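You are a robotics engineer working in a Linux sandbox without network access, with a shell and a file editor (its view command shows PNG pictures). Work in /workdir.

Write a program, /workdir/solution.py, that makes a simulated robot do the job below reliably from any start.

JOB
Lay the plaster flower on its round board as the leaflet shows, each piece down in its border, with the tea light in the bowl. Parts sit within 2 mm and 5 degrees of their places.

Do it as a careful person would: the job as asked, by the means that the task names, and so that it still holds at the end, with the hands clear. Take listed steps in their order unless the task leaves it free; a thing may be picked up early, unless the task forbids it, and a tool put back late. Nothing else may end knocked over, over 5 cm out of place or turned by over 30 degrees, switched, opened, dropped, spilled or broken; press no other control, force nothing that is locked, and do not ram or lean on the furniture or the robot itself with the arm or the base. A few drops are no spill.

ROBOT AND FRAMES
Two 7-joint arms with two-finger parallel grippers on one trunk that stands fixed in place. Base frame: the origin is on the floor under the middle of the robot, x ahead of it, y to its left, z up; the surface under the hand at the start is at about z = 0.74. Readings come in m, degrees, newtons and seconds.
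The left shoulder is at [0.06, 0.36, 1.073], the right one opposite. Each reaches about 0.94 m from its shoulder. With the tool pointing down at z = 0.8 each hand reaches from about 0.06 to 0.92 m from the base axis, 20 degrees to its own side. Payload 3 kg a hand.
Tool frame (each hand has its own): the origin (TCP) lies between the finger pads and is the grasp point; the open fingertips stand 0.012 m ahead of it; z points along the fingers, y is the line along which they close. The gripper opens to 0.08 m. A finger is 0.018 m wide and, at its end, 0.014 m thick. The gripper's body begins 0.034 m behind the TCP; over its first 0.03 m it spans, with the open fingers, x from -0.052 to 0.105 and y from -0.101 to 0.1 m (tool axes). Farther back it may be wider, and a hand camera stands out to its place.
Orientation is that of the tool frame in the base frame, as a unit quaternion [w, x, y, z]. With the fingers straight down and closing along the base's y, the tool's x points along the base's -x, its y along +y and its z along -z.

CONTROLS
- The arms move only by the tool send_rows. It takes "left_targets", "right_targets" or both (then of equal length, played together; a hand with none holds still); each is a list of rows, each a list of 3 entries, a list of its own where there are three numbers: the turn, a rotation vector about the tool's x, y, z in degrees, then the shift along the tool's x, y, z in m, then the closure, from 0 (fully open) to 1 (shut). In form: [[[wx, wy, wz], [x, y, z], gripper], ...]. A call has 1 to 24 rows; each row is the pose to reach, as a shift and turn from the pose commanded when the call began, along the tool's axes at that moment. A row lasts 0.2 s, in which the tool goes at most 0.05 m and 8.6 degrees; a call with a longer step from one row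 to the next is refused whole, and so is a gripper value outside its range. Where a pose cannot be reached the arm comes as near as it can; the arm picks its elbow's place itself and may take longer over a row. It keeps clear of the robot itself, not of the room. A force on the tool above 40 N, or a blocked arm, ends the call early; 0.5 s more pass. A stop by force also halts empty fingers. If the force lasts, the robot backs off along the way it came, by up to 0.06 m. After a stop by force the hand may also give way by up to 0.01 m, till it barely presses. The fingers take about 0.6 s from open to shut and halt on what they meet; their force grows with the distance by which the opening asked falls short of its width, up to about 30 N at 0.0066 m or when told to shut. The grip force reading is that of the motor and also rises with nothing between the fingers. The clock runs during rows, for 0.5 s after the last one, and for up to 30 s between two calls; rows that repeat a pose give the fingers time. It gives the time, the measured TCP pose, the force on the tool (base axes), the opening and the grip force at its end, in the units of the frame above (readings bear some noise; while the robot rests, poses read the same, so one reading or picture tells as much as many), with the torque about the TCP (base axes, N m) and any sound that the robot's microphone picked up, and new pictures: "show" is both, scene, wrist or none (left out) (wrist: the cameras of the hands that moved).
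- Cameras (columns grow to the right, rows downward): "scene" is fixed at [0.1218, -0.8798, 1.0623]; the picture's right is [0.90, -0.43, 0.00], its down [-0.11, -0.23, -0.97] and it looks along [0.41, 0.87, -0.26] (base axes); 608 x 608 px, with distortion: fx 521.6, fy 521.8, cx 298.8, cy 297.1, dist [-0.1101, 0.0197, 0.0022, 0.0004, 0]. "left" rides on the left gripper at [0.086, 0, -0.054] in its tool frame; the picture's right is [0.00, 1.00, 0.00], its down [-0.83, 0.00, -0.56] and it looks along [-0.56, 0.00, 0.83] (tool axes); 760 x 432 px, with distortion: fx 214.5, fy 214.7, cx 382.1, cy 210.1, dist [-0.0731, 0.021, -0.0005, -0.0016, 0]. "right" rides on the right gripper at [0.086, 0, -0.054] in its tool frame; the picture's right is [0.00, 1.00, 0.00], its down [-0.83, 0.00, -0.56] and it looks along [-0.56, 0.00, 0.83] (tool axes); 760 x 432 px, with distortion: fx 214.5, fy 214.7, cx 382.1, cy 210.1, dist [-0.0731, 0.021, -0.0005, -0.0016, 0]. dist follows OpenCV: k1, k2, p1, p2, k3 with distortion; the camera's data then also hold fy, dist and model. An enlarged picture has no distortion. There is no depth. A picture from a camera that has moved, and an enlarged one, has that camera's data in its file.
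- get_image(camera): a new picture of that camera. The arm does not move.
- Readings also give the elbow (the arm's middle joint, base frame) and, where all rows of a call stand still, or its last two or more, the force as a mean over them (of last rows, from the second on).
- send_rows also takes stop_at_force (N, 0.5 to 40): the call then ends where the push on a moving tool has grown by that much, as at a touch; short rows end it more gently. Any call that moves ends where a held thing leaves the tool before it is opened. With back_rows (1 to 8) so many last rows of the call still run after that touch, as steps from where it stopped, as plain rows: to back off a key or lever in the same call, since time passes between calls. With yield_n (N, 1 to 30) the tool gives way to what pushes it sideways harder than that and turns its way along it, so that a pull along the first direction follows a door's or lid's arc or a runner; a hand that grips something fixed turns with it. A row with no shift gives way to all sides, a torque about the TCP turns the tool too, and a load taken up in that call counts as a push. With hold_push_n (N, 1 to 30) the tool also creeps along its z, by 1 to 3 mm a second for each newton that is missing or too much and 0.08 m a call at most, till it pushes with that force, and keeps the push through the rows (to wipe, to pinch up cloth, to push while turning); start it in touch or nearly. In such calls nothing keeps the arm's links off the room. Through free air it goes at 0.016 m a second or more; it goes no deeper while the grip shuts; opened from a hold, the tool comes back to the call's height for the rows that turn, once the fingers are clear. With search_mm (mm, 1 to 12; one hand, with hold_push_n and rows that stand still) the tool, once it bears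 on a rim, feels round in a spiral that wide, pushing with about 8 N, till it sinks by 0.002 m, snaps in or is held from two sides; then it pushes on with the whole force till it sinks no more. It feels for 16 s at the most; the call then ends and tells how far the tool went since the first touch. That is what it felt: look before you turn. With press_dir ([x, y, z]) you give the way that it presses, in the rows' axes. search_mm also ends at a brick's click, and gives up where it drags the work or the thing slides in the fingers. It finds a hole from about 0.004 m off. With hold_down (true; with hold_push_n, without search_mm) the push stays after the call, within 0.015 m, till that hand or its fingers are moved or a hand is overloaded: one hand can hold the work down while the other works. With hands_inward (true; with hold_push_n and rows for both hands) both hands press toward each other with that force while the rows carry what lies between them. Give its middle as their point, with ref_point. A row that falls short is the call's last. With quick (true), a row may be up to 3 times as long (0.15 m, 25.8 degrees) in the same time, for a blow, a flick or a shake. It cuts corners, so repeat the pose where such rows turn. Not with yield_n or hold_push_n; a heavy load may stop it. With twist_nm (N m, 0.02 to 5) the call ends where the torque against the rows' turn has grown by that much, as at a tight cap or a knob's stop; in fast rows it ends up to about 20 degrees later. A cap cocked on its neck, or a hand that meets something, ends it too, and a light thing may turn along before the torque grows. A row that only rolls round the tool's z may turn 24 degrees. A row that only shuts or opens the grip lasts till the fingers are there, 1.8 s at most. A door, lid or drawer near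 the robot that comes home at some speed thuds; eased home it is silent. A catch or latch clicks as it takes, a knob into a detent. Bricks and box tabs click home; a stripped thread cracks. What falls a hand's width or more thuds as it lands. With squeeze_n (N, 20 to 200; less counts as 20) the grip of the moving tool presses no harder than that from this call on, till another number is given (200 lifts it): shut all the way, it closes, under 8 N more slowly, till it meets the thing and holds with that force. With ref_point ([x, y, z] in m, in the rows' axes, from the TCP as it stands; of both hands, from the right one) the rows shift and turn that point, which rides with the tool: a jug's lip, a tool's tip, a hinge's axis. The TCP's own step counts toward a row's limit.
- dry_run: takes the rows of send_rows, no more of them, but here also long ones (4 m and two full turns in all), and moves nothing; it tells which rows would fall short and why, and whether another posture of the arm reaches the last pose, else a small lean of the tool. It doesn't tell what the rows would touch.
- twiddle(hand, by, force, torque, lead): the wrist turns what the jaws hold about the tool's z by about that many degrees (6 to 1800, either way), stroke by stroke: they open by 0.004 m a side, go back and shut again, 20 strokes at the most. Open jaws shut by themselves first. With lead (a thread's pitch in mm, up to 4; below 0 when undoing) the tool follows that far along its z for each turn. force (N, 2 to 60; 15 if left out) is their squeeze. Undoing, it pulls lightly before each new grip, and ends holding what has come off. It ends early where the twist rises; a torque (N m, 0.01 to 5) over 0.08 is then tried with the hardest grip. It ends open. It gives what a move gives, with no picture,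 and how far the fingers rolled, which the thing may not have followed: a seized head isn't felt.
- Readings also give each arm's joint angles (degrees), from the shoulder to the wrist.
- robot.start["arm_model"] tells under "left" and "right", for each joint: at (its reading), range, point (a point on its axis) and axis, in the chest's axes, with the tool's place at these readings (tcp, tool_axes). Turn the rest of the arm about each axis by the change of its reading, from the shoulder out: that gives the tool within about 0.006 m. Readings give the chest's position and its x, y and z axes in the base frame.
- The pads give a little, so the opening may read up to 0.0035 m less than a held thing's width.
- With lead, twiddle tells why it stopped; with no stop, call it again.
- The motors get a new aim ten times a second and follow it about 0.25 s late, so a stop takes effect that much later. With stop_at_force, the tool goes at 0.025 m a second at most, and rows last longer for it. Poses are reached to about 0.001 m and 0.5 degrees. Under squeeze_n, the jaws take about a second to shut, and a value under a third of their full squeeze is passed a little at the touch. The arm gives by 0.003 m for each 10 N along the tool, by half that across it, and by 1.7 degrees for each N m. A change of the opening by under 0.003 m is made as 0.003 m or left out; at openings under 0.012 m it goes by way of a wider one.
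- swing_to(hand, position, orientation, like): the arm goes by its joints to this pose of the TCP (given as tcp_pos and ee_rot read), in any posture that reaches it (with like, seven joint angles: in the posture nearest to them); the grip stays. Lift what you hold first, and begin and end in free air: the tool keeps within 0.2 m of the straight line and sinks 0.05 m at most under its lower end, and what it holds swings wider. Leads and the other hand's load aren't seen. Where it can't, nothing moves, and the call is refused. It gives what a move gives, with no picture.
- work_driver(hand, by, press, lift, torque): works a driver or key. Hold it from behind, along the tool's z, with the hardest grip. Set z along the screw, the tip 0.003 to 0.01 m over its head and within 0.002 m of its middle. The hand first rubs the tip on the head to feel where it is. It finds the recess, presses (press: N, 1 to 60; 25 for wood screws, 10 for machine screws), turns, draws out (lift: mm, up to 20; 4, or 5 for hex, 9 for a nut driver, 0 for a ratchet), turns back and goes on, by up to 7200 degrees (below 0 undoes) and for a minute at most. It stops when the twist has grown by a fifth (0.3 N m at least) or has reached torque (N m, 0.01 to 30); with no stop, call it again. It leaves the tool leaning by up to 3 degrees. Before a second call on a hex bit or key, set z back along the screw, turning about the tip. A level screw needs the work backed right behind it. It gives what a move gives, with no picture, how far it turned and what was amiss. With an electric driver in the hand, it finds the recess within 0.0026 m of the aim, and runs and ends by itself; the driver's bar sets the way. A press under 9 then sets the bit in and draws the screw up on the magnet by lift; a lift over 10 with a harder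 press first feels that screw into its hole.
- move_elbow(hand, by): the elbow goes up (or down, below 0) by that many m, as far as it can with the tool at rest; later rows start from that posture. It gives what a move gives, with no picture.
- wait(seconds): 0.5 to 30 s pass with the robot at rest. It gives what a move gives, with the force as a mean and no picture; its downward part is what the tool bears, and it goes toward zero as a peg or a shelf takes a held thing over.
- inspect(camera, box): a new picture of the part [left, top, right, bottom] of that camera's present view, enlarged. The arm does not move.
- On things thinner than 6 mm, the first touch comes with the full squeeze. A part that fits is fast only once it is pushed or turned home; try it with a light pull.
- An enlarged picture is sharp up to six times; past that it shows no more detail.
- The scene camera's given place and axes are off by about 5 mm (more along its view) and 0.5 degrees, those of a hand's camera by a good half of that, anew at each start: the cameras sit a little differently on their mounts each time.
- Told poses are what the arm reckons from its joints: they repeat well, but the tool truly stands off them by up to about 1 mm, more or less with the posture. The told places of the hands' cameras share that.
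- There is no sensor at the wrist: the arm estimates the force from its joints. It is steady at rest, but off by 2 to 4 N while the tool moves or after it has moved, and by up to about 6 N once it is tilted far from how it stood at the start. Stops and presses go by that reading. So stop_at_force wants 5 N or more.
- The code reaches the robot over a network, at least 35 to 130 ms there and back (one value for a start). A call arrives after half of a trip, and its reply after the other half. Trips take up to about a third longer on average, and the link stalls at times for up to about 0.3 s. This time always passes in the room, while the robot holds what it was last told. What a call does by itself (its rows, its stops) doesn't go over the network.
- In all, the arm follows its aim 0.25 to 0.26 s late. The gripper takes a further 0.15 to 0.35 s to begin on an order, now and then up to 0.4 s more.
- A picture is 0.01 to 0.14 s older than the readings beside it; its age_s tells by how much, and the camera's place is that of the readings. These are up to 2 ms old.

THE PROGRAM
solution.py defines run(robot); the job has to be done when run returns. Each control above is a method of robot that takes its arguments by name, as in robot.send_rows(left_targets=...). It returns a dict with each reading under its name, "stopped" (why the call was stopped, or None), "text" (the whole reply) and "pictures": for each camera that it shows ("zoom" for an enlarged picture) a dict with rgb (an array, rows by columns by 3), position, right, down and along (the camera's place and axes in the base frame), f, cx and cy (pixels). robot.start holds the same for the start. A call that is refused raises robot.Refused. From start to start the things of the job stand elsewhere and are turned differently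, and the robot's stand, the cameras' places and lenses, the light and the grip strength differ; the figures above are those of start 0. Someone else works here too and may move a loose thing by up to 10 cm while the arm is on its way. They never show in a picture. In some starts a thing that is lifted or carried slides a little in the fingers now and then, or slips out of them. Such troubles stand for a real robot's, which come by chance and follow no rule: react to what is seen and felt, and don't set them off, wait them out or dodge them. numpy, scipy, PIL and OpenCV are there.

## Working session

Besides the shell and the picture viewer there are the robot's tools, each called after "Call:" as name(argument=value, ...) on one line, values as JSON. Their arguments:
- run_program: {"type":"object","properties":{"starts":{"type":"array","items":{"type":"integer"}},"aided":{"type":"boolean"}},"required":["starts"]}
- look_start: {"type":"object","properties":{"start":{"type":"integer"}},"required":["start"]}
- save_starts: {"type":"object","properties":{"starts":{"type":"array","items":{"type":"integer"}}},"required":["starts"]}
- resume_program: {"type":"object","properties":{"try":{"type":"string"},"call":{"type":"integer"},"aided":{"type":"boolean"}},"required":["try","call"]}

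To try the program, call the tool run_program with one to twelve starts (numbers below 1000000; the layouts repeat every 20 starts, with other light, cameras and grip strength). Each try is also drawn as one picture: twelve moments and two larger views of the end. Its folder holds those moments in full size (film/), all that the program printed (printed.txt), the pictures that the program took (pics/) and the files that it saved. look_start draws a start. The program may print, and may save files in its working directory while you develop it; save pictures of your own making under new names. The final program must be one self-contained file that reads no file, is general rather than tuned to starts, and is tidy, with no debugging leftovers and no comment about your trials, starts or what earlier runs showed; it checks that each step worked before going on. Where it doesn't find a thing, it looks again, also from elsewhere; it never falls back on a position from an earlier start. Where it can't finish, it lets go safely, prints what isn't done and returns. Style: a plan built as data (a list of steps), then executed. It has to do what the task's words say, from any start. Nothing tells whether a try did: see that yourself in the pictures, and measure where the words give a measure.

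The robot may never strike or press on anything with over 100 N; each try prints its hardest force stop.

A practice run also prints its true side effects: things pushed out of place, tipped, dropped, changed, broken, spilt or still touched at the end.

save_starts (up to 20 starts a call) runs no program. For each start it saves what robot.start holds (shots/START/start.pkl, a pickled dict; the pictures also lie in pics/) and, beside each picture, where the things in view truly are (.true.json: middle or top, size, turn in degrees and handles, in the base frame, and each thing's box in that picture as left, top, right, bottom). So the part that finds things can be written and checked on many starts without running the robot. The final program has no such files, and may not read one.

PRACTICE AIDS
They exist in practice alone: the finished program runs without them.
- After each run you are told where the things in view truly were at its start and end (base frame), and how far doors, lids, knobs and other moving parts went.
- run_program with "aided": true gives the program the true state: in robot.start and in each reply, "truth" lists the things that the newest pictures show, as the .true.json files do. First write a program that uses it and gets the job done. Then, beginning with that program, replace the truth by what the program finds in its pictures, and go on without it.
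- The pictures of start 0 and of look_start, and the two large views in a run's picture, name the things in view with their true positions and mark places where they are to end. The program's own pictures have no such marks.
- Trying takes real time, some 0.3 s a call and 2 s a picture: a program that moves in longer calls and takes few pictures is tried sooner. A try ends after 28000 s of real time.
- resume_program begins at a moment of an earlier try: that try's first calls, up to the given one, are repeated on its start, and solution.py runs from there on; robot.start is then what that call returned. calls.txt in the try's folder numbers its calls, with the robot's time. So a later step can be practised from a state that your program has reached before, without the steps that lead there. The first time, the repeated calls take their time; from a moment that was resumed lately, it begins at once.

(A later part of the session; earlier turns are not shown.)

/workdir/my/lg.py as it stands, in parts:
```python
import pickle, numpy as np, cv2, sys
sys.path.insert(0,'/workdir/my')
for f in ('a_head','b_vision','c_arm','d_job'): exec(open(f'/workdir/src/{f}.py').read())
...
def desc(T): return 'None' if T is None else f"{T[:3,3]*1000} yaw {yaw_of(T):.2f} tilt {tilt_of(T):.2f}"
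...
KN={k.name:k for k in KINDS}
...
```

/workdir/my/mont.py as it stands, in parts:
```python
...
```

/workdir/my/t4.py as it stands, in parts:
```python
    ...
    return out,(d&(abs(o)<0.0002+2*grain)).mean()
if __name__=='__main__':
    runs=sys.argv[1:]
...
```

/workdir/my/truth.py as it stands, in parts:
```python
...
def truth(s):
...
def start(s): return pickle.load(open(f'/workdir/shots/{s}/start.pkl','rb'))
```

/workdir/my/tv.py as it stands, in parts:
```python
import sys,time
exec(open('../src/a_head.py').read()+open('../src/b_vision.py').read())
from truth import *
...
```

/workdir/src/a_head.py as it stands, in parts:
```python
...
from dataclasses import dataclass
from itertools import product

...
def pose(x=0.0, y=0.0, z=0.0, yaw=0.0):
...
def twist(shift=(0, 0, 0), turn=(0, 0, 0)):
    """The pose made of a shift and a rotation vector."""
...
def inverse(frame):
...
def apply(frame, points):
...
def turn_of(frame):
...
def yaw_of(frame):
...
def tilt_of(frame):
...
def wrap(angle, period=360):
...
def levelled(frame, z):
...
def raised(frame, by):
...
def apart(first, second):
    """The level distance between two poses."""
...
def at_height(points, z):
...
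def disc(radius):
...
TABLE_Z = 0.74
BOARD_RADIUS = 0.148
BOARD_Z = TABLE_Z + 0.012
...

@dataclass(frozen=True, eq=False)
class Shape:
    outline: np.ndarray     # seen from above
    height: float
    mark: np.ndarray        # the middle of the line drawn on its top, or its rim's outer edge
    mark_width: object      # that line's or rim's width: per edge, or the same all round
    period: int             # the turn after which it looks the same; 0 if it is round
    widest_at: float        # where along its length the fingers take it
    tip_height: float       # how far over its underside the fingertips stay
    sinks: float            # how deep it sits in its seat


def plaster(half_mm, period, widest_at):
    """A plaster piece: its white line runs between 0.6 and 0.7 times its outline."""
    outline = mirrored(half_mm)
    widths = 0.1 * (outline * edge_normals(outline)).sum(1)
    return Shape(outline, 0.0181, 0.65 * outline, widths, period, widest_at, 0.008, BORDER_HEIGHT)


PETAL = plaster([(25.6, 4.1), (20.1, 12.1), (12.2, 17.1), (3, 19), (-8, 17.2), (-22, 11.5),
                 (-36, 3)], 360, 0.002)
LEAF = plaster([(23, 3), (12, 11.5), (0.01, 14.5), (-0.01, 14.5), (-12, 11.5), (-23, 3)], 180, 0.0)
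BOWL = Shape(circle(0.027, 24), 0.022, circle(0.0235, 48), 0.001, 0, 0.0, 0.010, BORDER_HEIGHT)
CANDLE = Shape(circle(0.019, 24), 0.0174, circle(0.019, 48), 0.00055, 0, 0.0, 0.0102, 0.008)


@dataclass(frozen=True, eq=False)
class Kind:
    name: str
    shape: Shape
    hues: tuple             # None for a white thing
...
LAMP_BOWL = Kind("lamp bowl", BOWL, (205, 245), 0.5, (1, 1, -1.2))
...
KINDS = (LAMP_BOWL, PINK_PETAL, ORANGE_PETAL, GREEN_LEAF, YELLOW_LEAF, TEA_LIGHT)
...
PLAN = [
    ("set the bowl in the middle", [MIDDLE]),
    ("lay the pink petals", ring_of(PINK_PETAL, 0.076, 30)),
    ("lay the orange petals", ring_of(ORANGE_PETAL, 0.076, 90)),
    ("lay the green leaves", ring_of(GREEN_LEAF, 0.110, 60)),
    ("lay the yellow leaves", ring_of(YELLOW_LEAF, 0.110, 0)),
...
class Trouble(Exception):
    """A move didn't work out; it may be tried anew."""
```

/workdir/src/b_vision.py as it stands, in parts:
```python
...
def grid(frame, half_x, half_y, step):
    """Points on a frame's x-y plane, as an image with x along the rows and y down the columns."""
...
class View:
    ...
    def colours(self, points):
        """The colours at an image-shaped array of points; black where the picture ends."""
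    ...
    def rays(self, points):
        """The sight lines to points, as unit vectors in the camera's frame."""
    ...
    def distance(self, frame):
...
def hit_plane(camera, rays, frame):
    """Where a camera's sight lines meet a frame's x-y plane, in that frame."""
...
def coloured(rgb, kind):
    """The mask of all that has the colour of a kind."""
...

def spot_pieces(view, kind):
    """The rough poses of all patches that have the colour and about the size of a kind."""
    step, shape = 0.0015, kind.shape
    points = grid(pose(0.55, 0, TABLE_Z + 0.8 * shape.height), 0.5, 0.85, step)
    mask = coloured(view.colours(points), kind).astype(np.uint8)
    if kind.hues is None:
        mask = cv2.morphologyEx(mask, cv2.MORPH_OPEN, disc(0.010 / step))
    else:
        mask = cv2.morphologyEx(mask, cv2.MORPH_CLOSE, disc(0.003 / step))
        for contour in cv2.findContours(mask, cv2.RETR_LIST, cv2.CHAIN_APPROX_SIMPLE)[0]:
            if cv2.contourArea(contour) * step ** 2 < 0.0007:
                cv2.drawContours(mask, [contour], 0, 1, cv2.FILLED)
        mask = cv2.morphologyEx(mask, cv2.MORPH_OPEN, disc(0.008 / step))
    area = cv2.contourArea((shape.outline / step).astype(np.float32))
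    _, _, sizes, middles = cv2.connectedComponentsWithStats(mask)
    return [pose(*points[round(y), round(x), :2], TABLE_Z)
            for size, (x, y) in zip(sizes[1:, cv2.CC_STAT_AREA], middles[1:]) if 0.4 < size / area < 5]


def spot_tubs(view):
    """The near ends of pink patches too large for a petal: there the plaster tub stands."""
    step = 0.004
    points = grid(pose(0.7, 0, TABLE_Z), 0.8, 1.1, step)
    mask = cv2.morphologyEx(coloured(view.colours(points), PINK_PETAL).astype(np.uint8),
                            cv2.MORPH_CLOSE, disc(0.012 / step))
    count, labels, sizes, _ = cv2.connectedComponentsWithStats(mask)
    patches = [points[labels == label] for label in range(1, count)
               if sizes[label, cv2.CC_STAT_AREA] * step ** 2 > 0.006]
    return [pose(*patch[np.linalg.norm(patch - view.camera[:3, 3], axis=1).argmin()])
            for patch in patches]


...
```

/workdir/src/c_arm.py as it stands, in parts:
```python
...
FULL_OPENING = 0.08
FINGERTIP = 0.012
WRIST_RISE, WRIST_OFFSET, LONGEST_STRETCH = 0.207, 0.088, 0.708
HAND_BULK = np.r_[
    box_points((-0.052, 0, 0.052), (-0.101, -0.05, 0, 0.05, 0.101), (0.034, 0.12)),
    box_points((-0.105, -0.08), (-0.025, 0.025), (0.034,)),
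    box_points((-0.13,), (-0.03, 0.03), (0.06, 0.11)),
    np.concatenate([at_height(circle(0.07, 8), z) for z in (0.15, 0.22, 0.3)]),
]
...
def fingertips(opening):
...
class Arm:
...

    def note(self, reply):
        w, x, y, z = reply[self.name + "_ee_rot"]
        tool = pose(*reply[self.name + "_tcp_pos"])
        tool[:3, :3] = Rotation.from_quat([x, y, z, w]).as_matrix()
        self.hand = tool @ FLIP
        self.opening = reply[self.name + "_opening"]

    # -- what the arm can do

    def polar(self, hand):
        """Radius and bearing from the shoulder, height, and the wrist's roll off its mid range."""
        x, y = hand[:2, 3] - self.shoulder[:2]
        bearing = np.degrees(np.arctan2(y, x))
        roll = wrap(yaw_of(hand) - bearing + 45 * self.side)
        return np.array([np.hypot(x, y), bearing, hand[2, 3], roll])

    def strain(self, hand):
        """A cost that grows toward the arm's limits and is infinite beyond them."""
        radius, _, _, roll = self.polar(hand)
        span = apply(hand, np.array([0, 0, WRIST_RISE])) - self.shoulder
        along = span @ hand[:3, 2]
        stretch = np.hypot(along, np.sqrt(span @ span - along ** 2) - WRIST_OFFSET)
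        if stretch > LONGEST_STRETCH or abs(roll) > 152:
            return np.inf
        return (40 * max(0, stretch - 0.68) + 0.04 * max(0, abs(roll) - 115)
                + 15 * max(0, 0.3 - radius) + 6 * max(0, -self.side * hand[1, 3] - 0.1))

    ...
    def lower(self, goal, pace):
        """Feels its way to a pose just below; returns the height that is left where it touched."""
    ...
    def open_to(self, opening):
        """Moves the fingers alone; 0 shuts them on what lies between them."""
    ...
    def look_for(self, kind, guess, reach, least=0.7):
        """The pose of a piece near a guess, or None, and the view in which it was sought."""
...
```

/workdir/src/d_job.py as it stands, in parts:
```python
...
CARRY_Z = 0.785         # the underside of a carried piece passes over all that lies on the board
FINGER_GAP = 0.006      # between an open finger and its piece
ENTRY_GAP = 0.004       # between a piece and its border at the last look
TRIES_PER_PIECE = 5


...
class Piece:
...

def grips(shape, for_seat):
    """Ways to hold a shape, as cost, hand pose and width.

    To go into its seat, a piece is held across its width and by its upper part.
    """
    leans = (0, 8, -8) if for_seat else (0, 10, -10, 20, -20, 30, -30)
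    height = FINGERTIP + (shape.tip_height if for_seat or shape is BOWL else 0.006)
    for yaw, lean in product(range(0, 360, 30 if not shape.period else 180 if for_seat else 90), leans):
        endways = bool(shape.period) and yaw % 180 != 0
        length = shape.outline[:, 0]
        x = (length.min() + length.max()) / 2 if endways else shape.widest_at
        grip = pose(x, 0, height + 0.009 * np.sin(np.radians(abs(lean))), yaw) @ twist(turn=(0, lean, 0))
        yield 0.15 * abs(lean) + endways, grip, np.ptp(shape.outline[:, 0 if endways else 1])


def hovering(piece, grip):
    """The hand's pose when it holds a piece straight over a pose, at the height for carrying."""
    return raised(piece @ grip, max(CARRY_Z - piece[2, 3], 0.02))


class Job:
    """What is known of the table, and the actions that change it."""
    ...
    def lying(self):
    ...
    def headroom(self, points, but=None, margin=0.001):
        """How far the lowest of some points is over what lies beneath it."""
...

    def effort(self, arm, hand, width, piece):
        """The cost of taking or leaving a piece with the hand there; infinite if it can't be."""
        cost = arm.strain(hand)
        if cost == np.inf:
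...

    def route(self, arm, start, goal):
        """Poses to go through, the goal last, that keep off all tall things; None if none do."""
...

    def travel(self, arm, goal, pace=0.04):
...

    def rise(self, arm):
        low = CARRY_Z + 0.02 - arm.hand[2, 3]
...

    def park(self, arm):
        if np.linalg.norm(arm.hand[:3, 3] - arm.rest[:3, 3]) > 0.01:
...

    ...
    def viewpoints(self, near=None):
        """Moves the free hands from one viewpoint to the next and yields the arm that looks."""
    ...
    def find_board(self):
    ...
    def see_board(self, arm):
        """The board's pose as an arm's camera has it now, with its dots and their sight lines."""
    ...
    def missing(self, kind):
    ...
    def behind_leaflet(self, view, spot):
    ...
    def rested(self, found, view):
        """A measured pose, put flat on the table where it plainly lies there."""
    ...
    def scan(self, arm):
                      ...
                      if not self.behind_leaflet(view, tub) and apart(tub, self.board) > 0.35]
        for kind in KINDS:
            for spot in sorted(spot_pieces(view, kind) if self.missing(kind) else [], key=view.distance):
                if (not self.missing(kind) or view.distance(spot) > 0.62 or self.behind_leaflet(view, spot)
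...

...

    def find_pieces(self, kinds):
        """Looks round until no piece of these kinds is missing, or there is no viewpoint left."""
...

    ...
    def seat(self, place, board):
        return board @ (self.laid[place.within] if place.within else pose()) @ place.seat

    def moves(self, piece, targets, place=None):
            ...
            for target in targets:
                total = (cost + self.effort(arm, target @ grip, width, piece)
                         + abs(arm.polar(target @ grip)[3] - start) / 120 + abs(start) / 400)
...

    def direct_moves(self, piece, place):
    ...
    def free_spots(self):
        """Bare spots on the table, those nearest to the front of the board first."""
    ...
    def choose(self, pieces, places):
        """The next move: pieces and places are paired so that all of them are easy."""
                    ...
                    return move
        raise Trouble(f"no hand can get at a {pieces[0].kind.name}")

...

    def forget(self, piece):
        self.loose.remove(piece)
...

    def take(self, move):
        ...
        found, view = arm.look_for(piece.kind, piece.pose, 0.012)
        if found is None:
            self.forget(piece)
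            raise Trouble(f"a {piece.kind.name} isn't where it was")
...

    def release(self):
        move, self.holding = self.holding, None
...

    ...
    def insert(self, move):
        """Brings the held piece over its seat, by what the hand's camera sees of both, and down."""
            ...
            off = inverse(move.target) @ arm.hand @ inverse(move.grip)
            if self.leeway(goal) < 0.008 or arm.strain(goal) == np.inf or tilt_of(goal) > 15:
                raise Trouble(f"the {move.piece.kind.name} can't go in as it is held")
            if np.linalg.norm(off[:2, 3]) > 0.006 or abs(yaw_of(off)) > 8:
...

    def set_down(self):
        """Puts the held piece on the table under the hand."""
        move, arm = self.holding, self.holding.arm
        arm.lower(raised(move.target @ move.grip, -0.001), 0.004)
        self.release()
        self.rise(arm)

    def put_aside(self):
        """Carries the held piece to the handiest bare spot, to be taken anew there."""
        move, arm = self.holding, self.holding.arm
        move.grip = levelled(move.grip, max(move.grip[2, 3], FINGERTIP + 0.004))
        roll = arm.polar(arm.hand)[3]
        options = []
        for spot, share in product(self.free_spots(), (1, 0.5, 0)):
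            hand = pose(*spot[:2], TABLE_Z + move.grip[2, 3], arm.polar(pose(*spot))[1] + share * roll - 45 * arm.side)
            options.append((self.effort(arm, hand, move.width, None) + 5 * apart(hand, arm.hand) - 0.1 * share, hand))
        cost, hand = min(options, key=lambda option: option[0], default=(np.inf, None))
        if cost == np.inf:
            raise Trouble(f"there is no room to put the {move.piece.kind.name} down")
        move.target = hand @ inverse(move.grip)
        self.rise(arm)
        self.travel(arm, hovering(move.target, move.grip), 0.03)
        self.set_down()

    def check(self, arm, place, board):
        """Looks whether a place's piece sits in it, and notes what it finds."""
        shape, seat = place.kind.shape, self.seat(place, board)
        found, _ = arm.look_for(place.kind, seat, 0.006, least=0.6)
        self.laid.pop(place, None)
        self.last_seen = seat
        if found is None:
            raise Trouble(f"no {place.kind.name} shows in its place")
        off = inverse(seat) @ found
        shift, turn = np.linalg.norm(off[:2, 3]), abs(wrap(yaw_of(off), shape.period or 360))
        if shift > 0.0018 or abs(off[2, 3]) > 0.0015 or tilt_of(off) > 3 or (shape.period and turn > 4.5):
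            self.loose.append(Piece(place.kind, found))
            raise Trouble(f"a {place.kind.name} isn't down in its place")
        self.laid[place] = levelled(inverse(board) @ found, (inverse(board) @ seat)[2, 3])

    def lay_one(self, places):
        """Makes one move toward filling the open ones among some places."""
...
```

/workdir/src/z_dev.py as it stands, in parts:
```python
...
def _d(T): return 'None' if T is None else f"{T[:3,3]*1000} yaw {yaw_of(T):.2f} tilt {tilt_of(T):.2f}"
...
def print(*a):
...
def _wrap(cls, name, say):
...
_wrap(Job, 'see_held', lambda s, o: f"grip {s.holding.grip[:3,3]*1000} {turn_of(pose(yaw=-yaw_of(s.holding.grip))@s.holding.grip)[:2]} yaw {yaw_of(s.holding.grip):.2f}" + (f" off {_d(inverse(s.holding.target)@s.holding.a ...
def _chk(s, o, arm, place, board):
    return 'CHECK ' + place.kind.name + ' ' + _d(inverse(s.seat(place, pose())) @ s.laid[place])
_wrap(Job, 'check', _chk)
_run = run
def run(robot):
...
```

View /workdir/runs/006_start27/film.png

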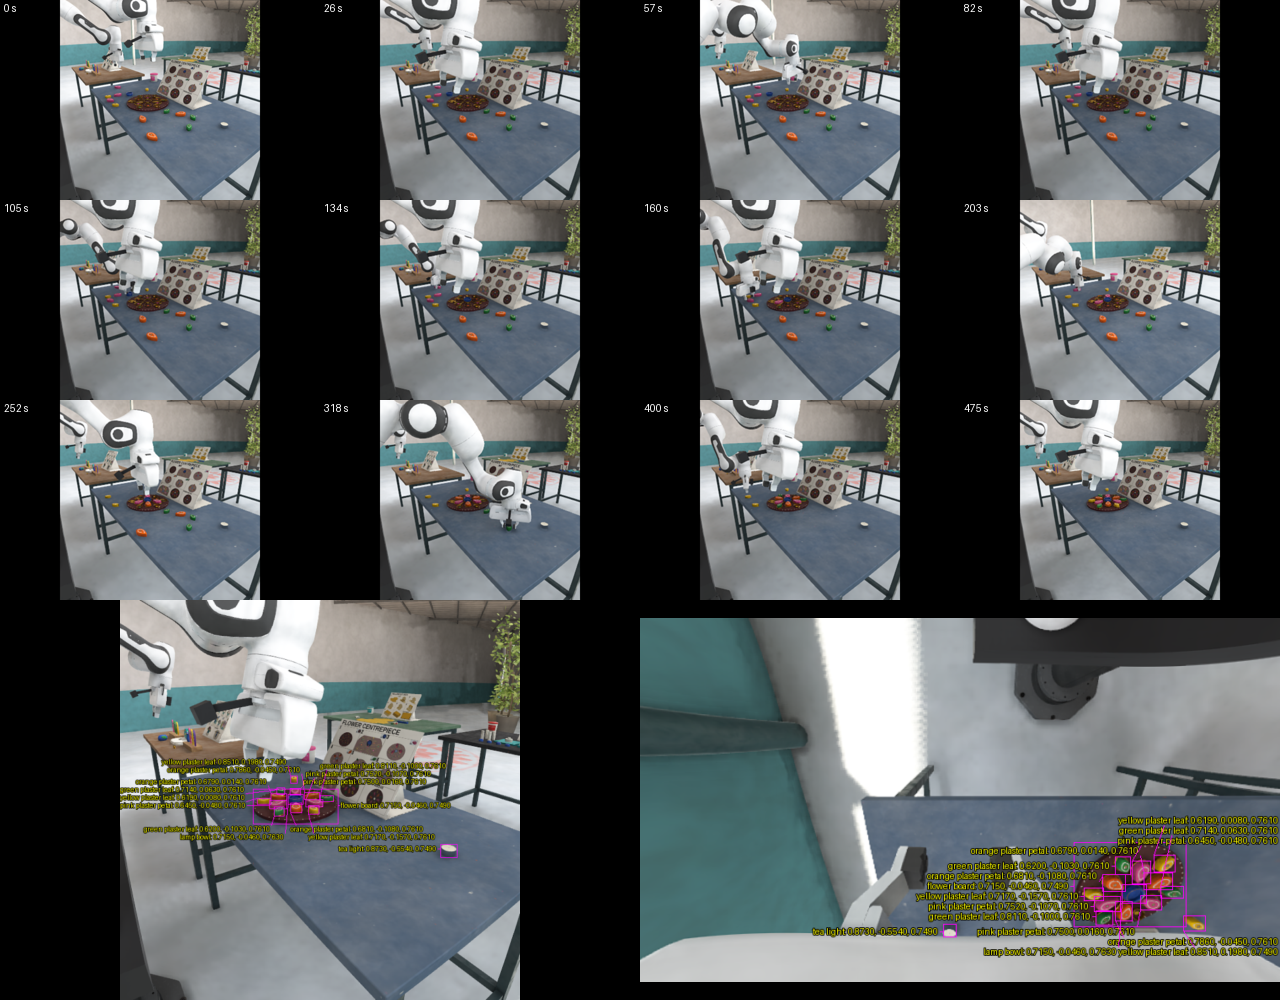

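```bash
cd /workdir && cp -r src src_v1 && python3 - <<'E'
p='src/d_job.py'; s=open(p).read()
def sub(old,new,cnt=1):
    global s
    assert s.count(old)>=1, old
    s=s.replace(old,new)
def block(a,b,new):
    global s
    i=s.index(a); j=s.index(b,i) if b else len(s); s=s[:i]+new+s[j:]
sub('''TRIES_PER_PIECE = 5
''','''TRIES_PER_PIECE = 6
''')
block('def grips(shape','def hovering','''@dataclass
class Step:
    name: str
    action: object
    tries: int
    done: object = None     # the test of its effect; None if one untroubled action is all it takes


def grips(shape, for_seat):
    """Ways to hold a shape, as cost, hand pose and width.

    To go into its seat, a piece is held across its width and by its upper part. Leaning the hand
    gains reach; a lean below zero lowers the camera and so flattens its view.
    """
    if for_seat:
        leans, heights = (0, 8, -8, 15, 22), [shape.tip_height]
    else:
        leans, heights = (0, 10, -10, 20, 30), [shape.height - 0.011, shape.height - 0.006]
    yaws = range(0, 360, 30 if not shape.period else 180 if for_seat else 90)
    for yaw, lean, height in product(yaws, leans, heights):
        endways = bool(shape.period) and yaw % 180 != 0
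        length = shape.outline[:, 0]
        x = (length.min() + length.max()) / 2 if endways else shape.widest_at
        z = height + FINGERTIP * np.cos(np.radians(lean)) + 0.009 * np.sin(np.radians(abs(lean)))
        cost = max(0.12 * lean, -0.2 * lean) + endways + 400 * (height - heights[0])
        grip = pose(x, 0, z, yaw) @ twist((0.004 * np.sin(np.radians(lean)), 0, 0), (0, lean, 0))
        yield cost, grip, np.ptp(shape.outline[:, 0 if endways else 1])


''')
sub("max(CARRY_Z - piece[2, 3], 0.02))","max(CARRY_Z - piece[2, 3], 0.028))")
block('    def rise(self, arm):','    def park','''    def rise(self, arm, z=CARRY_Z + 0.02):
        if z - arm.hand[2, 3] > 0.002:
            arm.move(raised(arm.hand, z - arm.hand[2, 3]), pace=0.015)

''')
block('        for kind in KINDS:\n            for spot in sorted','    def find_pieces','''        for kind in filter(self.missing, KINDS):
            known = [piece.pose for piece in self.lying() if piece.kind is kind]
            for spot in sorted(spot_pieces(view, kind, known), key=view.distance):
                if not self.missing(kind) or view.distance(spot) > 0.62 or self.behind_leaflet(view, spot):
                    continue
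                found, close_view = arm.look_for(kind, spot, 0.028)
                if found is not None and all(np.linalg.norm(found[:3, 3] - at[:3, 3]) > 0.012 for at in known):
                    known.append(found)
                    self.loose.append(Piece(kind, self.rested(found, close_view)))
                    self.known_table.append(found[:2, 3])

''')
sub("self.laid[place.within] if place.within else pose()","self.laid.get(place.within, pose())")
block('    def forget(self, piece):','    def release','''    def forget(self, spot, reach):
        """Counts the loose pieces about a spot as missing, so that they are sought anew."""
        self.loose = [piece for piece in self.loose if apart(piece.pose, spot) > reach]
        self.last_seen = spot

    def take(self, move):
        arm, piece = move.arm, move.piece
        arm.closure = float(max(0, 1 - (move.width + 2 * FINGER_GAP) / FULL_OPENING))
        self.travel(arm, hovering(piece.pose, move.grip))
        found, view = arm.look_for(piece.kind, piece.pose, 0.012)
        if found is None:
            self.forget(piece.pose, 0.12)
            raise Trouble(f"the {piece.kind.name} isn't where it was")
        change = inverse(piece.pose) @ self.rested(found, view)
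        piece.pose = piece.pose @ change
        if np.linalg.norm(change[:3, 3]) > 0.008 or np.linalg.norm(turn_of(change)) > 8:
            raise Trouble(f"the {piece.kind.name} lies otherwise than it did")
        arm.move(piece.pose @ pose(z=0.016) @ move.grip, pace=0.015)
        if arm.lower(piece.pose @ move.grip, 0.003) > 0.002:
            self.forget(piece.pose, 0.17)
            raise Trouble(f"the fingers met something beside the {piece.kind.name}")
        self.loose.remove(piece)
        self.holding = move
        arm.open_to(0)
        if not -0.005 < arm.opening - move.width < 0.003:
            self.release()
            raise Trouble(f"the fingers didn't close on the {piece.kind.name} as they should")
        arm.move(hovering(piece.pose, move.grip), pace=0.012)

''')
sub('''        if found is None:
            raise Trouble(f"the {move.piece.kind.name} doesn't show between''','''        if found is None or not arm.holds():
            raise Trouble(f"the {move.piece.kind.name} doesn't show between''')
sub('''            if self.leeway(goal) < 0.008 or arm.strain(goal) == np.inf or tilt_of(goal) > 15:
''','''            if self.effort(arm, goal, move.width, slack=0.004) == np.inf or tilt_of(goal) > 28:
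''')
block('    def effort(self','    def route','''    def effort(self, arm, hand, width, piece=None, slack=0.0):
        """The cost of taking or leaving a piece with the hand there; infinite if it can't be."""
        cost = arm.strain(hand, slack)
        if cost == np.inf:
            return cost
        leeway = self.leeway(hand)
        if (leeway < 0.012 - slack
                or self.headroom(apply(hand, HAND_BULK), piece, 0.03) < 0.006 - slack
                or self.headroom(apply(hand, fingertips(width + FINGER_GAP)), piece) < 0.001 - slack / 2):
            return np.inf
        cramped = self.headroom(apply(hand, fingertips(width + 2 * FINGER_GAP)), piece, 0.002) < 0.001
        return cost + 50 * max(0, 0.04 - leeway) + 2 * cramped

''')
block('    def set_down(self):',None,'''    def set_down(self):
        """Lowers the held piece until it touches, and lets it go."""
        arm = self.holding.arm
        underside = (arm.hand @ inverse(self.holding.grip))[2, 3]
        arm.lower(raised(arm.hand, TABLE_Z - 0.001 - underside), 0.004)
        self.release()
        self.rise(arm)

    def carry_aside(self):
        """Carries the held piece over the handiest bare spot of the table."""
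        move, arm = self.holding, self.holding.arm
        roll = arm.polar(arm.hand)[3]
        upright = levelled(move.grip, max(move.grip[2, 3], FINGERTIP + 0.004))
        options = []
        for spot, share, grip in product(self.free_spots(), (1, 0.5, 0), (move.grip, upright)):
            yaw = arm.yaw_for(pose(*spot), share * roll) - yaw_of(grip)
            hand = pose(*spot, yaw) @ grip
            cost = self.effort(arm, hand, move.width) + 5 * apart(hand, arm.hand) - 0.1 * share
            options.append((cost + 2 * (grip is upright), hovering(pose(*spot, yaw), grip)))
        cost, hand = min(options, key=lambda option: option[0], default=(np.inf, None))
        if cost == np.inf:
            raise Trouble(f"there is no bare spot for the {move.piece.kind.name}")
        self.rise(arm, hand[2, 3])
        self.travel(arm, hand, 0.03)

    def sits(self, arm, place, board):
        """The pose of the piece that shows at a place, or None, and whether it is down in it."""
        shape, seat = place.kind.shape, self.seat(place, board)
        found, _ = arm.look_for(place.kind, seat, 0.006, least=0.6)
        if found is None:
            return None, False
        off = inverse(seat) @ found
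        turn = abs(wrap(yaw_of(off), shape.period)) if shape.period else 0
        return found, (np.linalg.norm(off[:2, 3]) < 0.0018 and abs(off[2, 3]) < 0.002
                       and tilt_of(off) < 3.5 and turn < 4.5)

    def check(self, arm, place):
        """Looks whether the piece just let go is down in its place, and notes it."""
        sighting = self.see_board(arm)
        if not sighting:
            self.find_board()
            raise Trouble("the board isn't where it was")
        found, seated = self.sits(arm, place, sighting[0])
        if not seated:
            self.rise(arm, CARRY_Z + 0.07)
            raise Trouble(f"the {place.kind.name} isn't down in its place")
        self.laid[place] = levelled(inverse(sighting[0]) @ found, self.seat(place, pose())[2, 3])

    def lay_one(self, places):
        """Makes one move toward filling the open ones among some places."""
        places = [place for place in places if place not in self.laid]
        kind = places[0].kind
        self.find_pieces([kind])
        pieces = [piece for piece in self.loose if piece.kind is kind]
        if not pieces:
            raise Trouble(f"no {kind.name} is to be seen")
        in_the_way = [piece for piece in pieces if apart(piece.pose, self.board) < BOARD_RADIUS + 0.02]
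        move = self.choose(in_the_way or pieces, places)
        self.take(move)
        self.travel(move.arm, hovering(move.target, move.grip), 0.03)
        if move.place is None:
            self.set_down()
            return
        self.insert(move)
        self.release()
        self.rise(move.arm, move.arm.hand[2, 3] + 0.03)
        self.check(move.arm, move.place)

    def review(self):
        """Looks over the whole flower; a place that looks right from no viewpoint is open again."""
        doubtful = list(self.laid)
        for arm in self.viewpoints(self.board):
            sighting = self.see_board(arm)
            if sighting:
                doubtful = [place for place in doubtful if not self.sits(arm, place, sighting[0])[1]]
            if not doubtful:
                return
        for place in doubtful:
            print(f"a {place.kind.name} is out of its place")
            del self.laid[place]
        self.last_seen = self.board

    def recover(self):
        """Gets both hands empty and up again."""
        if self.holding:
            arm = self.holding.arm
            arm.open_to(0)
            if arm.holds():
                try:
                    self.carry_aside()
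                except Trouble as trouble:
                    print(f"putting it down here: {trouble}")
                self.set_down()
            else:
                self.release()
            self.rise(arm, CARRY_Z + 0.07)
        for arm in self.arms:
            self.rise(arm)

    def withdraw(self):
        for arm in self.arms:
            self.park(arm)

    # -- carrying out the plan

    def steps(self):
        """The whole job as data. The second round of laying mends what the review finds."""
        laying = [Step(name, partial(self.lay_one, places), TRIES_PER_PIECE * len(places) + 4,
                       partial(self.filled, places)) for name, places in PLAN]
        return [
            Step("find the board", self.find_board, 2),
            Step("find the leaflet", self.find_leaflet, 2),
            *[Step(f"calibrate the {arm.name} camera", partial(self.calibrate, arm), 3) for arm in self.arms],
            Step("find the pieces", partial(self.find_pieces, KINDS), 2),
            *laying,
            Step("look over the flower", self.review, 2),
            *laying,
            Step("take the hands clear", self.withdraw, 3),
        ]

    def filled(self, places):
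        return all(place in self.laid for place in places)

    def carry_out(self, step):
        """Repeats a step's action until it has had its effect; returns whether it has."""
        if step.done and step.done():
            return True
        for _ in range(step.tries):
            try:
                self.recover()
                step.action()
            except Trouble as trouble:
                print(f"trying again: {trouble}")
                continue
            if step.done is None or step.done():
                print(f"done: {step.name}")
                return True
        return False


def run(robot):
    job = Job(robot)
    *work, withdrawal = job.steps()
    failed = next((step for step in work if not job.carry_out(step)), None)
    undone = [name for name, places in PLAN if not job.filled(places)]
    if failed and failed.name not in undone:
        undone.insert(0, failed.name)
    if not job.carry_out(withdrawal):
        undone.append(withdrawal.name)
    print("not done: " + "; ".join(undone) if undone else "the flower is laid")
''')
sub('''        raise Trouble(f"no hand can get at a {pieces[0].kind.name}")''','''        for piece in pieces:
            self.forget(piece.pose, 0.01)
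        raise Trouble(f"no hand can get at the {pieces[0].kind.name}")''')
sub("self.effort(arm, target @ grip, width, piece)","self.effort(arm, target @ grip, width, piece)")
open(p,'w').write(s)

p='src/a_head.py'; s=open(p).read()
sub("from itertools import product","from functools import partial\nfrom itertools import product")
open(p,'w').write(s)

p='src/b_vision.py'; s=open(p).read()
block('def spot_pieces','def spot_tubs','''def spot_pieces(view, kind, known):
    """The rough poses of patches that have a kind's colour and size, bar pieces at known poses."""
    step, shape = 0.0015, kind.shape
    plane = pose(0.55, 0, TABLE_Z + 0.8 * shape.height)
    points = grid(plane, 0.5, 0.85, step)
    mask = coloured(view.colours(points), kind).astype(np.uint8)
    if kind.hues is not None:
        mask = cv2.morphologyEx(mask, cv2.MORPH_CLOSE, disc(0.003 / step))
        for contour in cv2.findContours(mask, cv2.RETR_LIST, cv2.CHAIN_APPROX_SIMPLE)[0]:
            if cv2.contourArea(contour) * step ** 2 < (0.0016 if kind is LAMP_BOWL else 0.0007):
                cv2.drawContours(mask, [contour], 0, 1, cv2.FILLED)
    corners = np.r_[at_height(shape.outline, 0), at_height(shape.outline, shape.height)]
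    for at in known:
        cells = hit_plane(view.camera, view.rays(apply(at, corners)), plane) / step + np.array(mask.shape)[::-1] // 2
        cv2.fillConvexPoly(mask, cv2.convexHull(np.round(cells).astype(np.int32)), 0)
    mask = cv2.morphologyEx(mask, cv2.MORPH_OPEN, disc(0.008 / step))
    area = cv2.contourArea((shape.outline / step).astype(np.float32))
    _, _, sizes, middles = cv2.connectedComponentsWithStats(mask)
    return [pose(*points[round(y), round(x), :2], TABLE_Z)
            for size, (x, y) in zip(sizes[1:, cv2.CC_STAT_AREA], middles[1:]) if 0.3 < size / area < 5]


''')
open(p,'w').write(s)

p='src/c_arm.py'; s=open(p).read()
sub("def strain(self, hand):","def strain(self, hand, slack=0.0):")
sub("if stretch > LONGEST_STRETCH or abs(roll) > 152:","if stretch > LONGEST_STRETCH + slack or abs(roll) > 152 + 1000 * slack:")
sub("40 * max(0, stretch - 0.68) +","3000 * max(0, stretch - 0.68) ** 2 +")
sub('''    def strain(self''','''    def yaw_for(self, spot, roll):
        """The yaw of a hand that is over a spot with its wrist rolled so."""
        return self.polar(spot)[1] + roll - 45 * self.side

    def strain(self''')
sub('''    # -- what the arm can do
''','''    def holds(self):
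        """Whether something keeps the shut fingers apart."""
        return self.opening > 0.012

    # -- what the arm can do
''')
open(p,'w').write(s)

p='src/z_dev.py'; s=open(p).read()
block("def _chk(","_run = run",'''def _chk(s, o, arm, place, board):
    return 'CHECK ' + place.kind.name + f' {o[1]} ' + ('None' if o[0] is None else _d(inverse(s.seat(place, board)) @ o[0]))
_wrap(Job, 'sits', _chk)
''')
open(p,'w').write(s)
E
./build.sh && cat > my/plan.py <<'E'
import sys,time,re,glob; sys.path.insert(0,'/workdir/my')
from lg import *
from truth import truth,start
def layout(s):
    """all true start poses of a layout from the saved starts and the runs"""
    T=truth(s); out=[]
    for t in T:
        n=t['name'].replace('plaster ','')
        if n in KN:
            P=pose(*t['centre'][:2],TABLE_Z,t['yaw'])
            if 'petal' in n: P=P@pose(x=0.0052)
            out.append(Piece(KN[n],P))
    b=[t for t in T if t['name']=='flower board'][0]; l=[t for t in T if t['name']=='leaflet']
    board=pose(*b['centre'][:2],BOARD_Z,b['yaw']+90)
    leaf=pose(*l[0]['centre'][:2],TABLE_Z,l[0]['yaw']+90)@pose(x=-0.0965) if l else {7:pose(0.887,-0.111,0.74,0),3:pose(0.75,0.07,0.74,0)}[s]
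    return out,board,leaf
class R:
    Refused=ValueError
def sim(s,verbose=False):
    r=R(); r.start=start(s); J=Job(r); J.loose,J.board,J.leaflet=layout(s)
    J.known_table=[p.pose[:2,3] for p in J.loose]; J.tubs=[J.board[:2,3]+[0.4,0.55]]
    for a in J.arms: a.hand=a.rest; a.can_follow=lambda g:True
    J.make_room_for=lambda a:None
    txt=[]; n=len(J.loose); t0=time.time()
    for name,places in PLAN:
        for _ in range(8):
            op=[p for p in places if p not in J.laid]; pcs=[p for p in J.loose if p.kind is places[0].kind]
            if not op or not pcs: break
            try: m=J.choose(pcs,op)
            except Trouble as t: txt.append('FAIL '+str(t)); break
            lean=turn_of(pose(yaw=-yaw_of(m.grip))@m.grip)[1]
            if m.cost>1.5 or not m.place or abs(lean)>1:
                txt.append(f"{m.arm.name[0]}:{m.piece.kind.name.split()[0]}{'' if m.place else '-RELAY'} c{m.cost:.1f} lean{lean:.0f} w{m.width*1000:.0f} lw{J.leeway(m.target@m.grip)*1000:.0f}")
            m.arm.hand=hovering(m.target,m.grip)
            for a in J.arms:
                if a is not m.arm: a.hand=a.rest
            if m.place: J.loose.remove(m.piece); J.laid[m.place]=inverse(J.board)@m.target
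            else: m.piece.pose=m.target
    print(s,n,f'{time.time()-t0:.0f}s',' | '.join(txt),flush=True)
if __name__=='__main__':
    for s in (map(int,sys.argv[1:]) if len(sys.argv)>1 else range(20)): sim(s)
E
python3 my/plan.py
```

```text
0 14 3s 
1 14 4s 
2 14 5s l:pink c1.5 lean0 w38 lw179 | r:pink c1.7 lean0 w38 lw71 | r:orange c2.4 lean0 w38 lw183
3 14 2s 
4 14 3s l:orange-RELAY c5.9 lean-10 w62 lw231
5 14 3s 
6 14 2s r:pink c3.4 lean8 w38 lw192
7 14 2s r:pink c2.5 lean8 w38 lw56 | r:orange c2.1 lean15 w38 lw49 | r:green c2.9 lean15 w29 lw33 | l:yellow-RELAY c9.8 lean-10 w46 lw267 | r:yellow c5.0 lean22 w29 lw40 | r:tea c4.1 lean22 w38 lw132
8 14 3s 
9 14 5s 
10 14 5s l:pink c2.6 lean0 w38 lw163
11 14 5s l:yellow-RELAY c3.3 lean0 w46 lw246
12 14 3s r:green c2.8 lean8 w29 lw136 | l:yellow c2.5 lean0 w29 lw226
13 14 3s 
14 14 4s 
15 14 2s l:yellow c1.9 lean0 w29 lw219
16 14 2s 
17 14 2s l:pink-RELAY c3.2 lean0 w62 lw175 | FAIL no hand can get at the green leaf | l:yellow c2.0 lean0 w29 lw48
18 14 3s r:orange c1.6 lean0 w38 lw175
19 14 5s r:pink c1.5 lean0 w38 lw128 | r:orange c2.1 lean0 w38 lw132
```

```bash
cd /workdir && grep -h "find_leaflet" runs/006_start24/dev.txt runs/006_start37/dev.txt runs/005_start21/dev.txt runs/005_start23/dev.txt && cat > my/why.py <<'E'
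import sys; sys.path.insert(0,'/workdir/my')
from plan import *
import lg
oc=Job.choose
def why(J,arm,hand,w,piece):
    return f"strain {arm.strain(hand):.1f} roll {arm.polar(hand)[3]:.0f} r {arm.polar(hand)[0]:.3f} lw {J.leeway(hand)*1000:.0f} bulk {J.headroom(apply(hand,HAND_BULK),piece,0.03)*1000:.1f} tips {J.headroom(apply(hand,fingertips(w+FINGER_GAP)),piece)*1000:.1f}"
def ch(J,pcs,op):
    try: m=oc(J,pcs,op)
    except Trouble: m=None
    if m is None or not m.place:
        print('leaflet',desc(J.leaflet))
        for pc in pcs:
            for pl in op:
                print(' piece',desc(pc.pose),'seat',desc(J.seat(pl,J.board)),len(J.direct_moves(pc,pl)))
                for arm in J.arms:
                    for c,g,w in grips(pc.kind.shape,True):
                        lean=turn_of(pose(yaw=-yaw_of(g))@g)[1]
                        if abs(lean)<1 or lean>20: print('   ',arm.name,f'{yaw_of(g):.0f} {lean:.0f}',why(J,arm,pc.pose@g,w,pc),' || ',why(J,arm,J.seat(pl,J.board)@g,w,pc))
    if m is None: raise Trouble('x')
    return m
Job.choose=ch
for s in sys.argv[1:]: sim(int(s))
E
python3 my/why.py 4 11 17
```

```text
   #11 t=15.5 find_leaflet: [638.31  60.96 740.  ] yaw -4.00 tilt 0.00
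   #15 t=21.7 find_leaflet: [841.68  47.58 740.  ] yaw 6.00 tilt 0.00
   #11 t=14.8 find_leaflet: [635.77  51.22 740.  ] yaw -6.00 tilt 0.00
   #11 t=15.1 find_leaflet: [768.73 118.89 740.  ] yaw -2.00 tilt 0.00
leaflet [637.63  26.05 740.  ] yaw -3.00 tilt 0.00
 piece [ 574.43 -180.    740.  ] yaw 74.00 tilt 0.00 seat [428.33 118.99 752.  ] yaw 89.00 tilt 0.00 0
    left 0 0 strain inf roll 165 r 0.745 lw -23 bulk 36.0 tips 8.0  ||  strain inf roll 167 r 0.439 lw 129 bulk 32.0 tips 2.0
    left 0 22 strain inf roll 165 r 0.744 lw -35 bulk 16.5 tips 8.0  ||  strain inf roll 167 r 0.438 lw 123 bulk 28.5 tips 2.0
    left 180 0 strain 0.5 roll -15 r 0.745 lw -23 bulk 36.0 tips 8.0  ||  strain 0.0 roll -13 r 0.439 lw 129 bulk 32.0 tips 2.0
    left 180 22 strain inf roll -15 r 0.745 lw -10 bulk 34.5 tips 8.0  ||  strain 0.0 roll -13 r 0.440 lw 119 bulk 12.5 tips 2.0
    right 0 0 strain 0.0 roll 10 r 0.546 lw -23 bulk 36.0 tips 8.0  ||  strain 0.1 roll -9 r 0.606 lw 129 bulk 32.0 tips 2.0
    right 0 22 strain 0.0 roll 9 r 0.547 lw -35 bulk 16.5 tips 8.0  ||  strain 0.1 roll -9 r 0.607 lw 123 bulk 28.5 tips 2.0
    right 180 0 strain inf roll -170 r 0.546 lw -23 bulk 36.0 tips 8.0  ||  strain inf roll 171 r 0.606 lw 129 bulk 32.0 tips 2.0
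    right 180 22 strain inf roll -170 r 0.545 lw -10 bulk 34.5 tips 8.0  ||  strain inf roll 172 r 0.604 lw 119 bulk 12.5 tips 2.0
4 14 5s l:orange-RELAY c5.9 lean-10 w62 lw231
leaflet [719.74 196.73 740.  ] yaw -4.00 tilt 0.00
 piece [663. 383. 740.] yaw -85.00 tilt 0.00 seat [420.   195.26 752.  ] yaw 120.00 tilt 0.00 0
    left 0 0 strain 0.0 roll -42 r 0.603 lw -6 bulk 54.0 tips 8.0  ||  strain inf roll -170 r 0.396 lw 194 bulk 32.0 tips 2.0
    left 0 22 strain 0.0 roll -42 r 0.604 lw -17 bulk 34.5 tips 8.0  ||  strain inf roll -171 r 0.395 lw 213 bulk 28.5 tips 2.0
    left 180 0 strain 0.9 roll 138 r 0.603 lw -6 bulk 54.0 tips 8.0  ||  strain 0.0 roll 10 r 0.396 lw 194 bulk 35.9 tips 2.0
    left 180 22 strain 0.9 roll 138 r 0.603 lw 3 bulk 34.5 tips 8.0  ||  strain 0.0 roll 10 r 0.397 lw 179 bulk 12.5 tips 2.0
    right 0 0 strain inf roll 179 r 0.957 lw -6 bulk 54.0 tips 8.0  ||  strain 0.6 roll 18 r 0.662 lw 194 bulk 32.0 tips 2.0
    right 0 22 strain inf roll 179 r 0.956 lw -17 bulk 34.5 tips 8.0  ||  strain 0.6 roll 18 r 0.662 lw 213 bulk 28.5 tips 2.0
    right 180 0 strain inf roll -1 r 0.957 lw -6 bulk 54.0 tips 8.0  ||  strain inf roll -162 r 0.662 lw 194 bulk 35.9 tips 2.0
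    right 180 22 strain inf roll -1 r 0.958 lw 3 bulk 34.5 tips 8.0  ||  strain inf roll -162 r 0.661 lw 179 bulk 12.5 tips 2.0
11 14 4s l:yellow-RELAY c3.3 lean0 w46 lw246
leaflet [836.03  45.91 740.  ] yaw 6.00 tilt 0.00
 piece [754.1  269.12 740.  ] yaw 100.00 tilt 0.00 seat [578.86  87.14 752.  ] yaw 149.00 tilt 0.00 0
    left 0 0 strain inf roll 152 r 0.699 lw -13 bulk 35.9 tips 8.0  ||  strain 0.9 roll -138 r 0.584 lw 160 bulk 32.0 tips 2.0
    left 0 22 strain inf roll 152 r 0.699 lw -2 bulk 16.4 tips 8.0  ||  strain 0.9 roll -138 r 0.583 lw 186 bulk 28.5 tips 2.0
    left 180 0 strain 0.0 roll -28 r 0.699 lw -13 bulk 35.9 tips 8.0  ||  strain 0.0 roll 42 r 0.584 lw 164 bulk 32.0 tips 2.0
    left 180 22 strain 0.0 roll -28 r 0.700 lw -23 bulk 16.5 tips 8.0  ||  strain 0.0 roll 42 r 0.586 lw 147 bulk 12.5 tips 2.0
    right 0 0 strain inf roll 13 r 0.938 lw -13 bulk 35.9 tips 8.0  ||  strain 0.0 roll 63 r 0.684 lw 160 bulk 32.0 tips 2.0
    right 0 22 strain inf roll 13 r 0.939 lw -2 bulk 16.4 tips 8.0  ||  strain 0.0 roll 63 r 0.684 lw 186 bulk 28.5 tips 2.0
    right 180 0 strain inf roll -167 r 0.938 lw -13 bulk 35.9 tips 8.0  ||  strain 0.1 roll -117 r 0.684 lw 164 bulk 32.0 tips 2.0
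    right 180 22 strain inf roll -167 r 0.937 lw -23 bulk 16.5 tips 8.0  ||  strain 0.1 roll -117 r 0.685 lw 147 bulk 12.5 tips 2.0
leaflet [836.03  45.91 740.  ] yaw 6.00 tilt 0.00
 piece [ 866. -235.  740.] yaw -129.00 tilt 0.00 seat [700.65 142.29 752.  ] yaw 59.00 tilt 0.00 0
    left 0 0 strain inf roll -48 r 1.002 lw -22 bulk 54.0 tips 8.0  ||  strain 0.3 roll 123 r 0.677 lw 44 bulk 32.0 tips 2.0
    left 0 22 strain inf roll -47 r 1.002 lw 11 bulk 34.5 tips 8.0  ||  strain 0.3 roll 123 r 0.677 lw 29 bulk 28.5 tips 2.0
    left 180 0 strain inf roll 132 r 1.002 lw 25 bulk 54.0 tips 8.0  ||  strain 0.0 roll -57 r 0.677 lw 44 bulk 35.9 tips 2.0
    left 180 22 strain inf roll 132 r 1.002 lw -8 bulk 34.5 tips 8.0  ||  strain 0.0 roll -57 r 0.676 lw 63 bulk 12.5 tips 2.0
    right 0 0 strain inf roll 177 r 0.816 lw -22 bulk 54.0 tips 8.0  ||  strain inf roll -24 r 0.814 lw 44 bulk 32.0 tips 2.0
    right 0 22 strain inf roll 177 r 0.814 lw 11 bulk 34.5 tips 8.0  ||  strain inf roll -24 r 0.815 lw 29 bulk 28.5 tips 2.0
    right 180 0 strain inf roll -3 r 0.816 lw 25 bulk 54.0 tips 8.0  ||  strain inf roll 156 r 0.814 lw 44 bulk 35.9 tips 2.0
    right 180 22 strain inf roll -3 r 0.817 lw -8 bulk 34.5 tips 8.0  ||  strain inf roll 156 r 0.813 lw 63 bulk 12.5 tips 2.0
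17 14 3s l:pink-RELAY c3.2 lean0 w62 lw175 | FAIL x | l:yellow c2.0 lean0 w29 lw48
```

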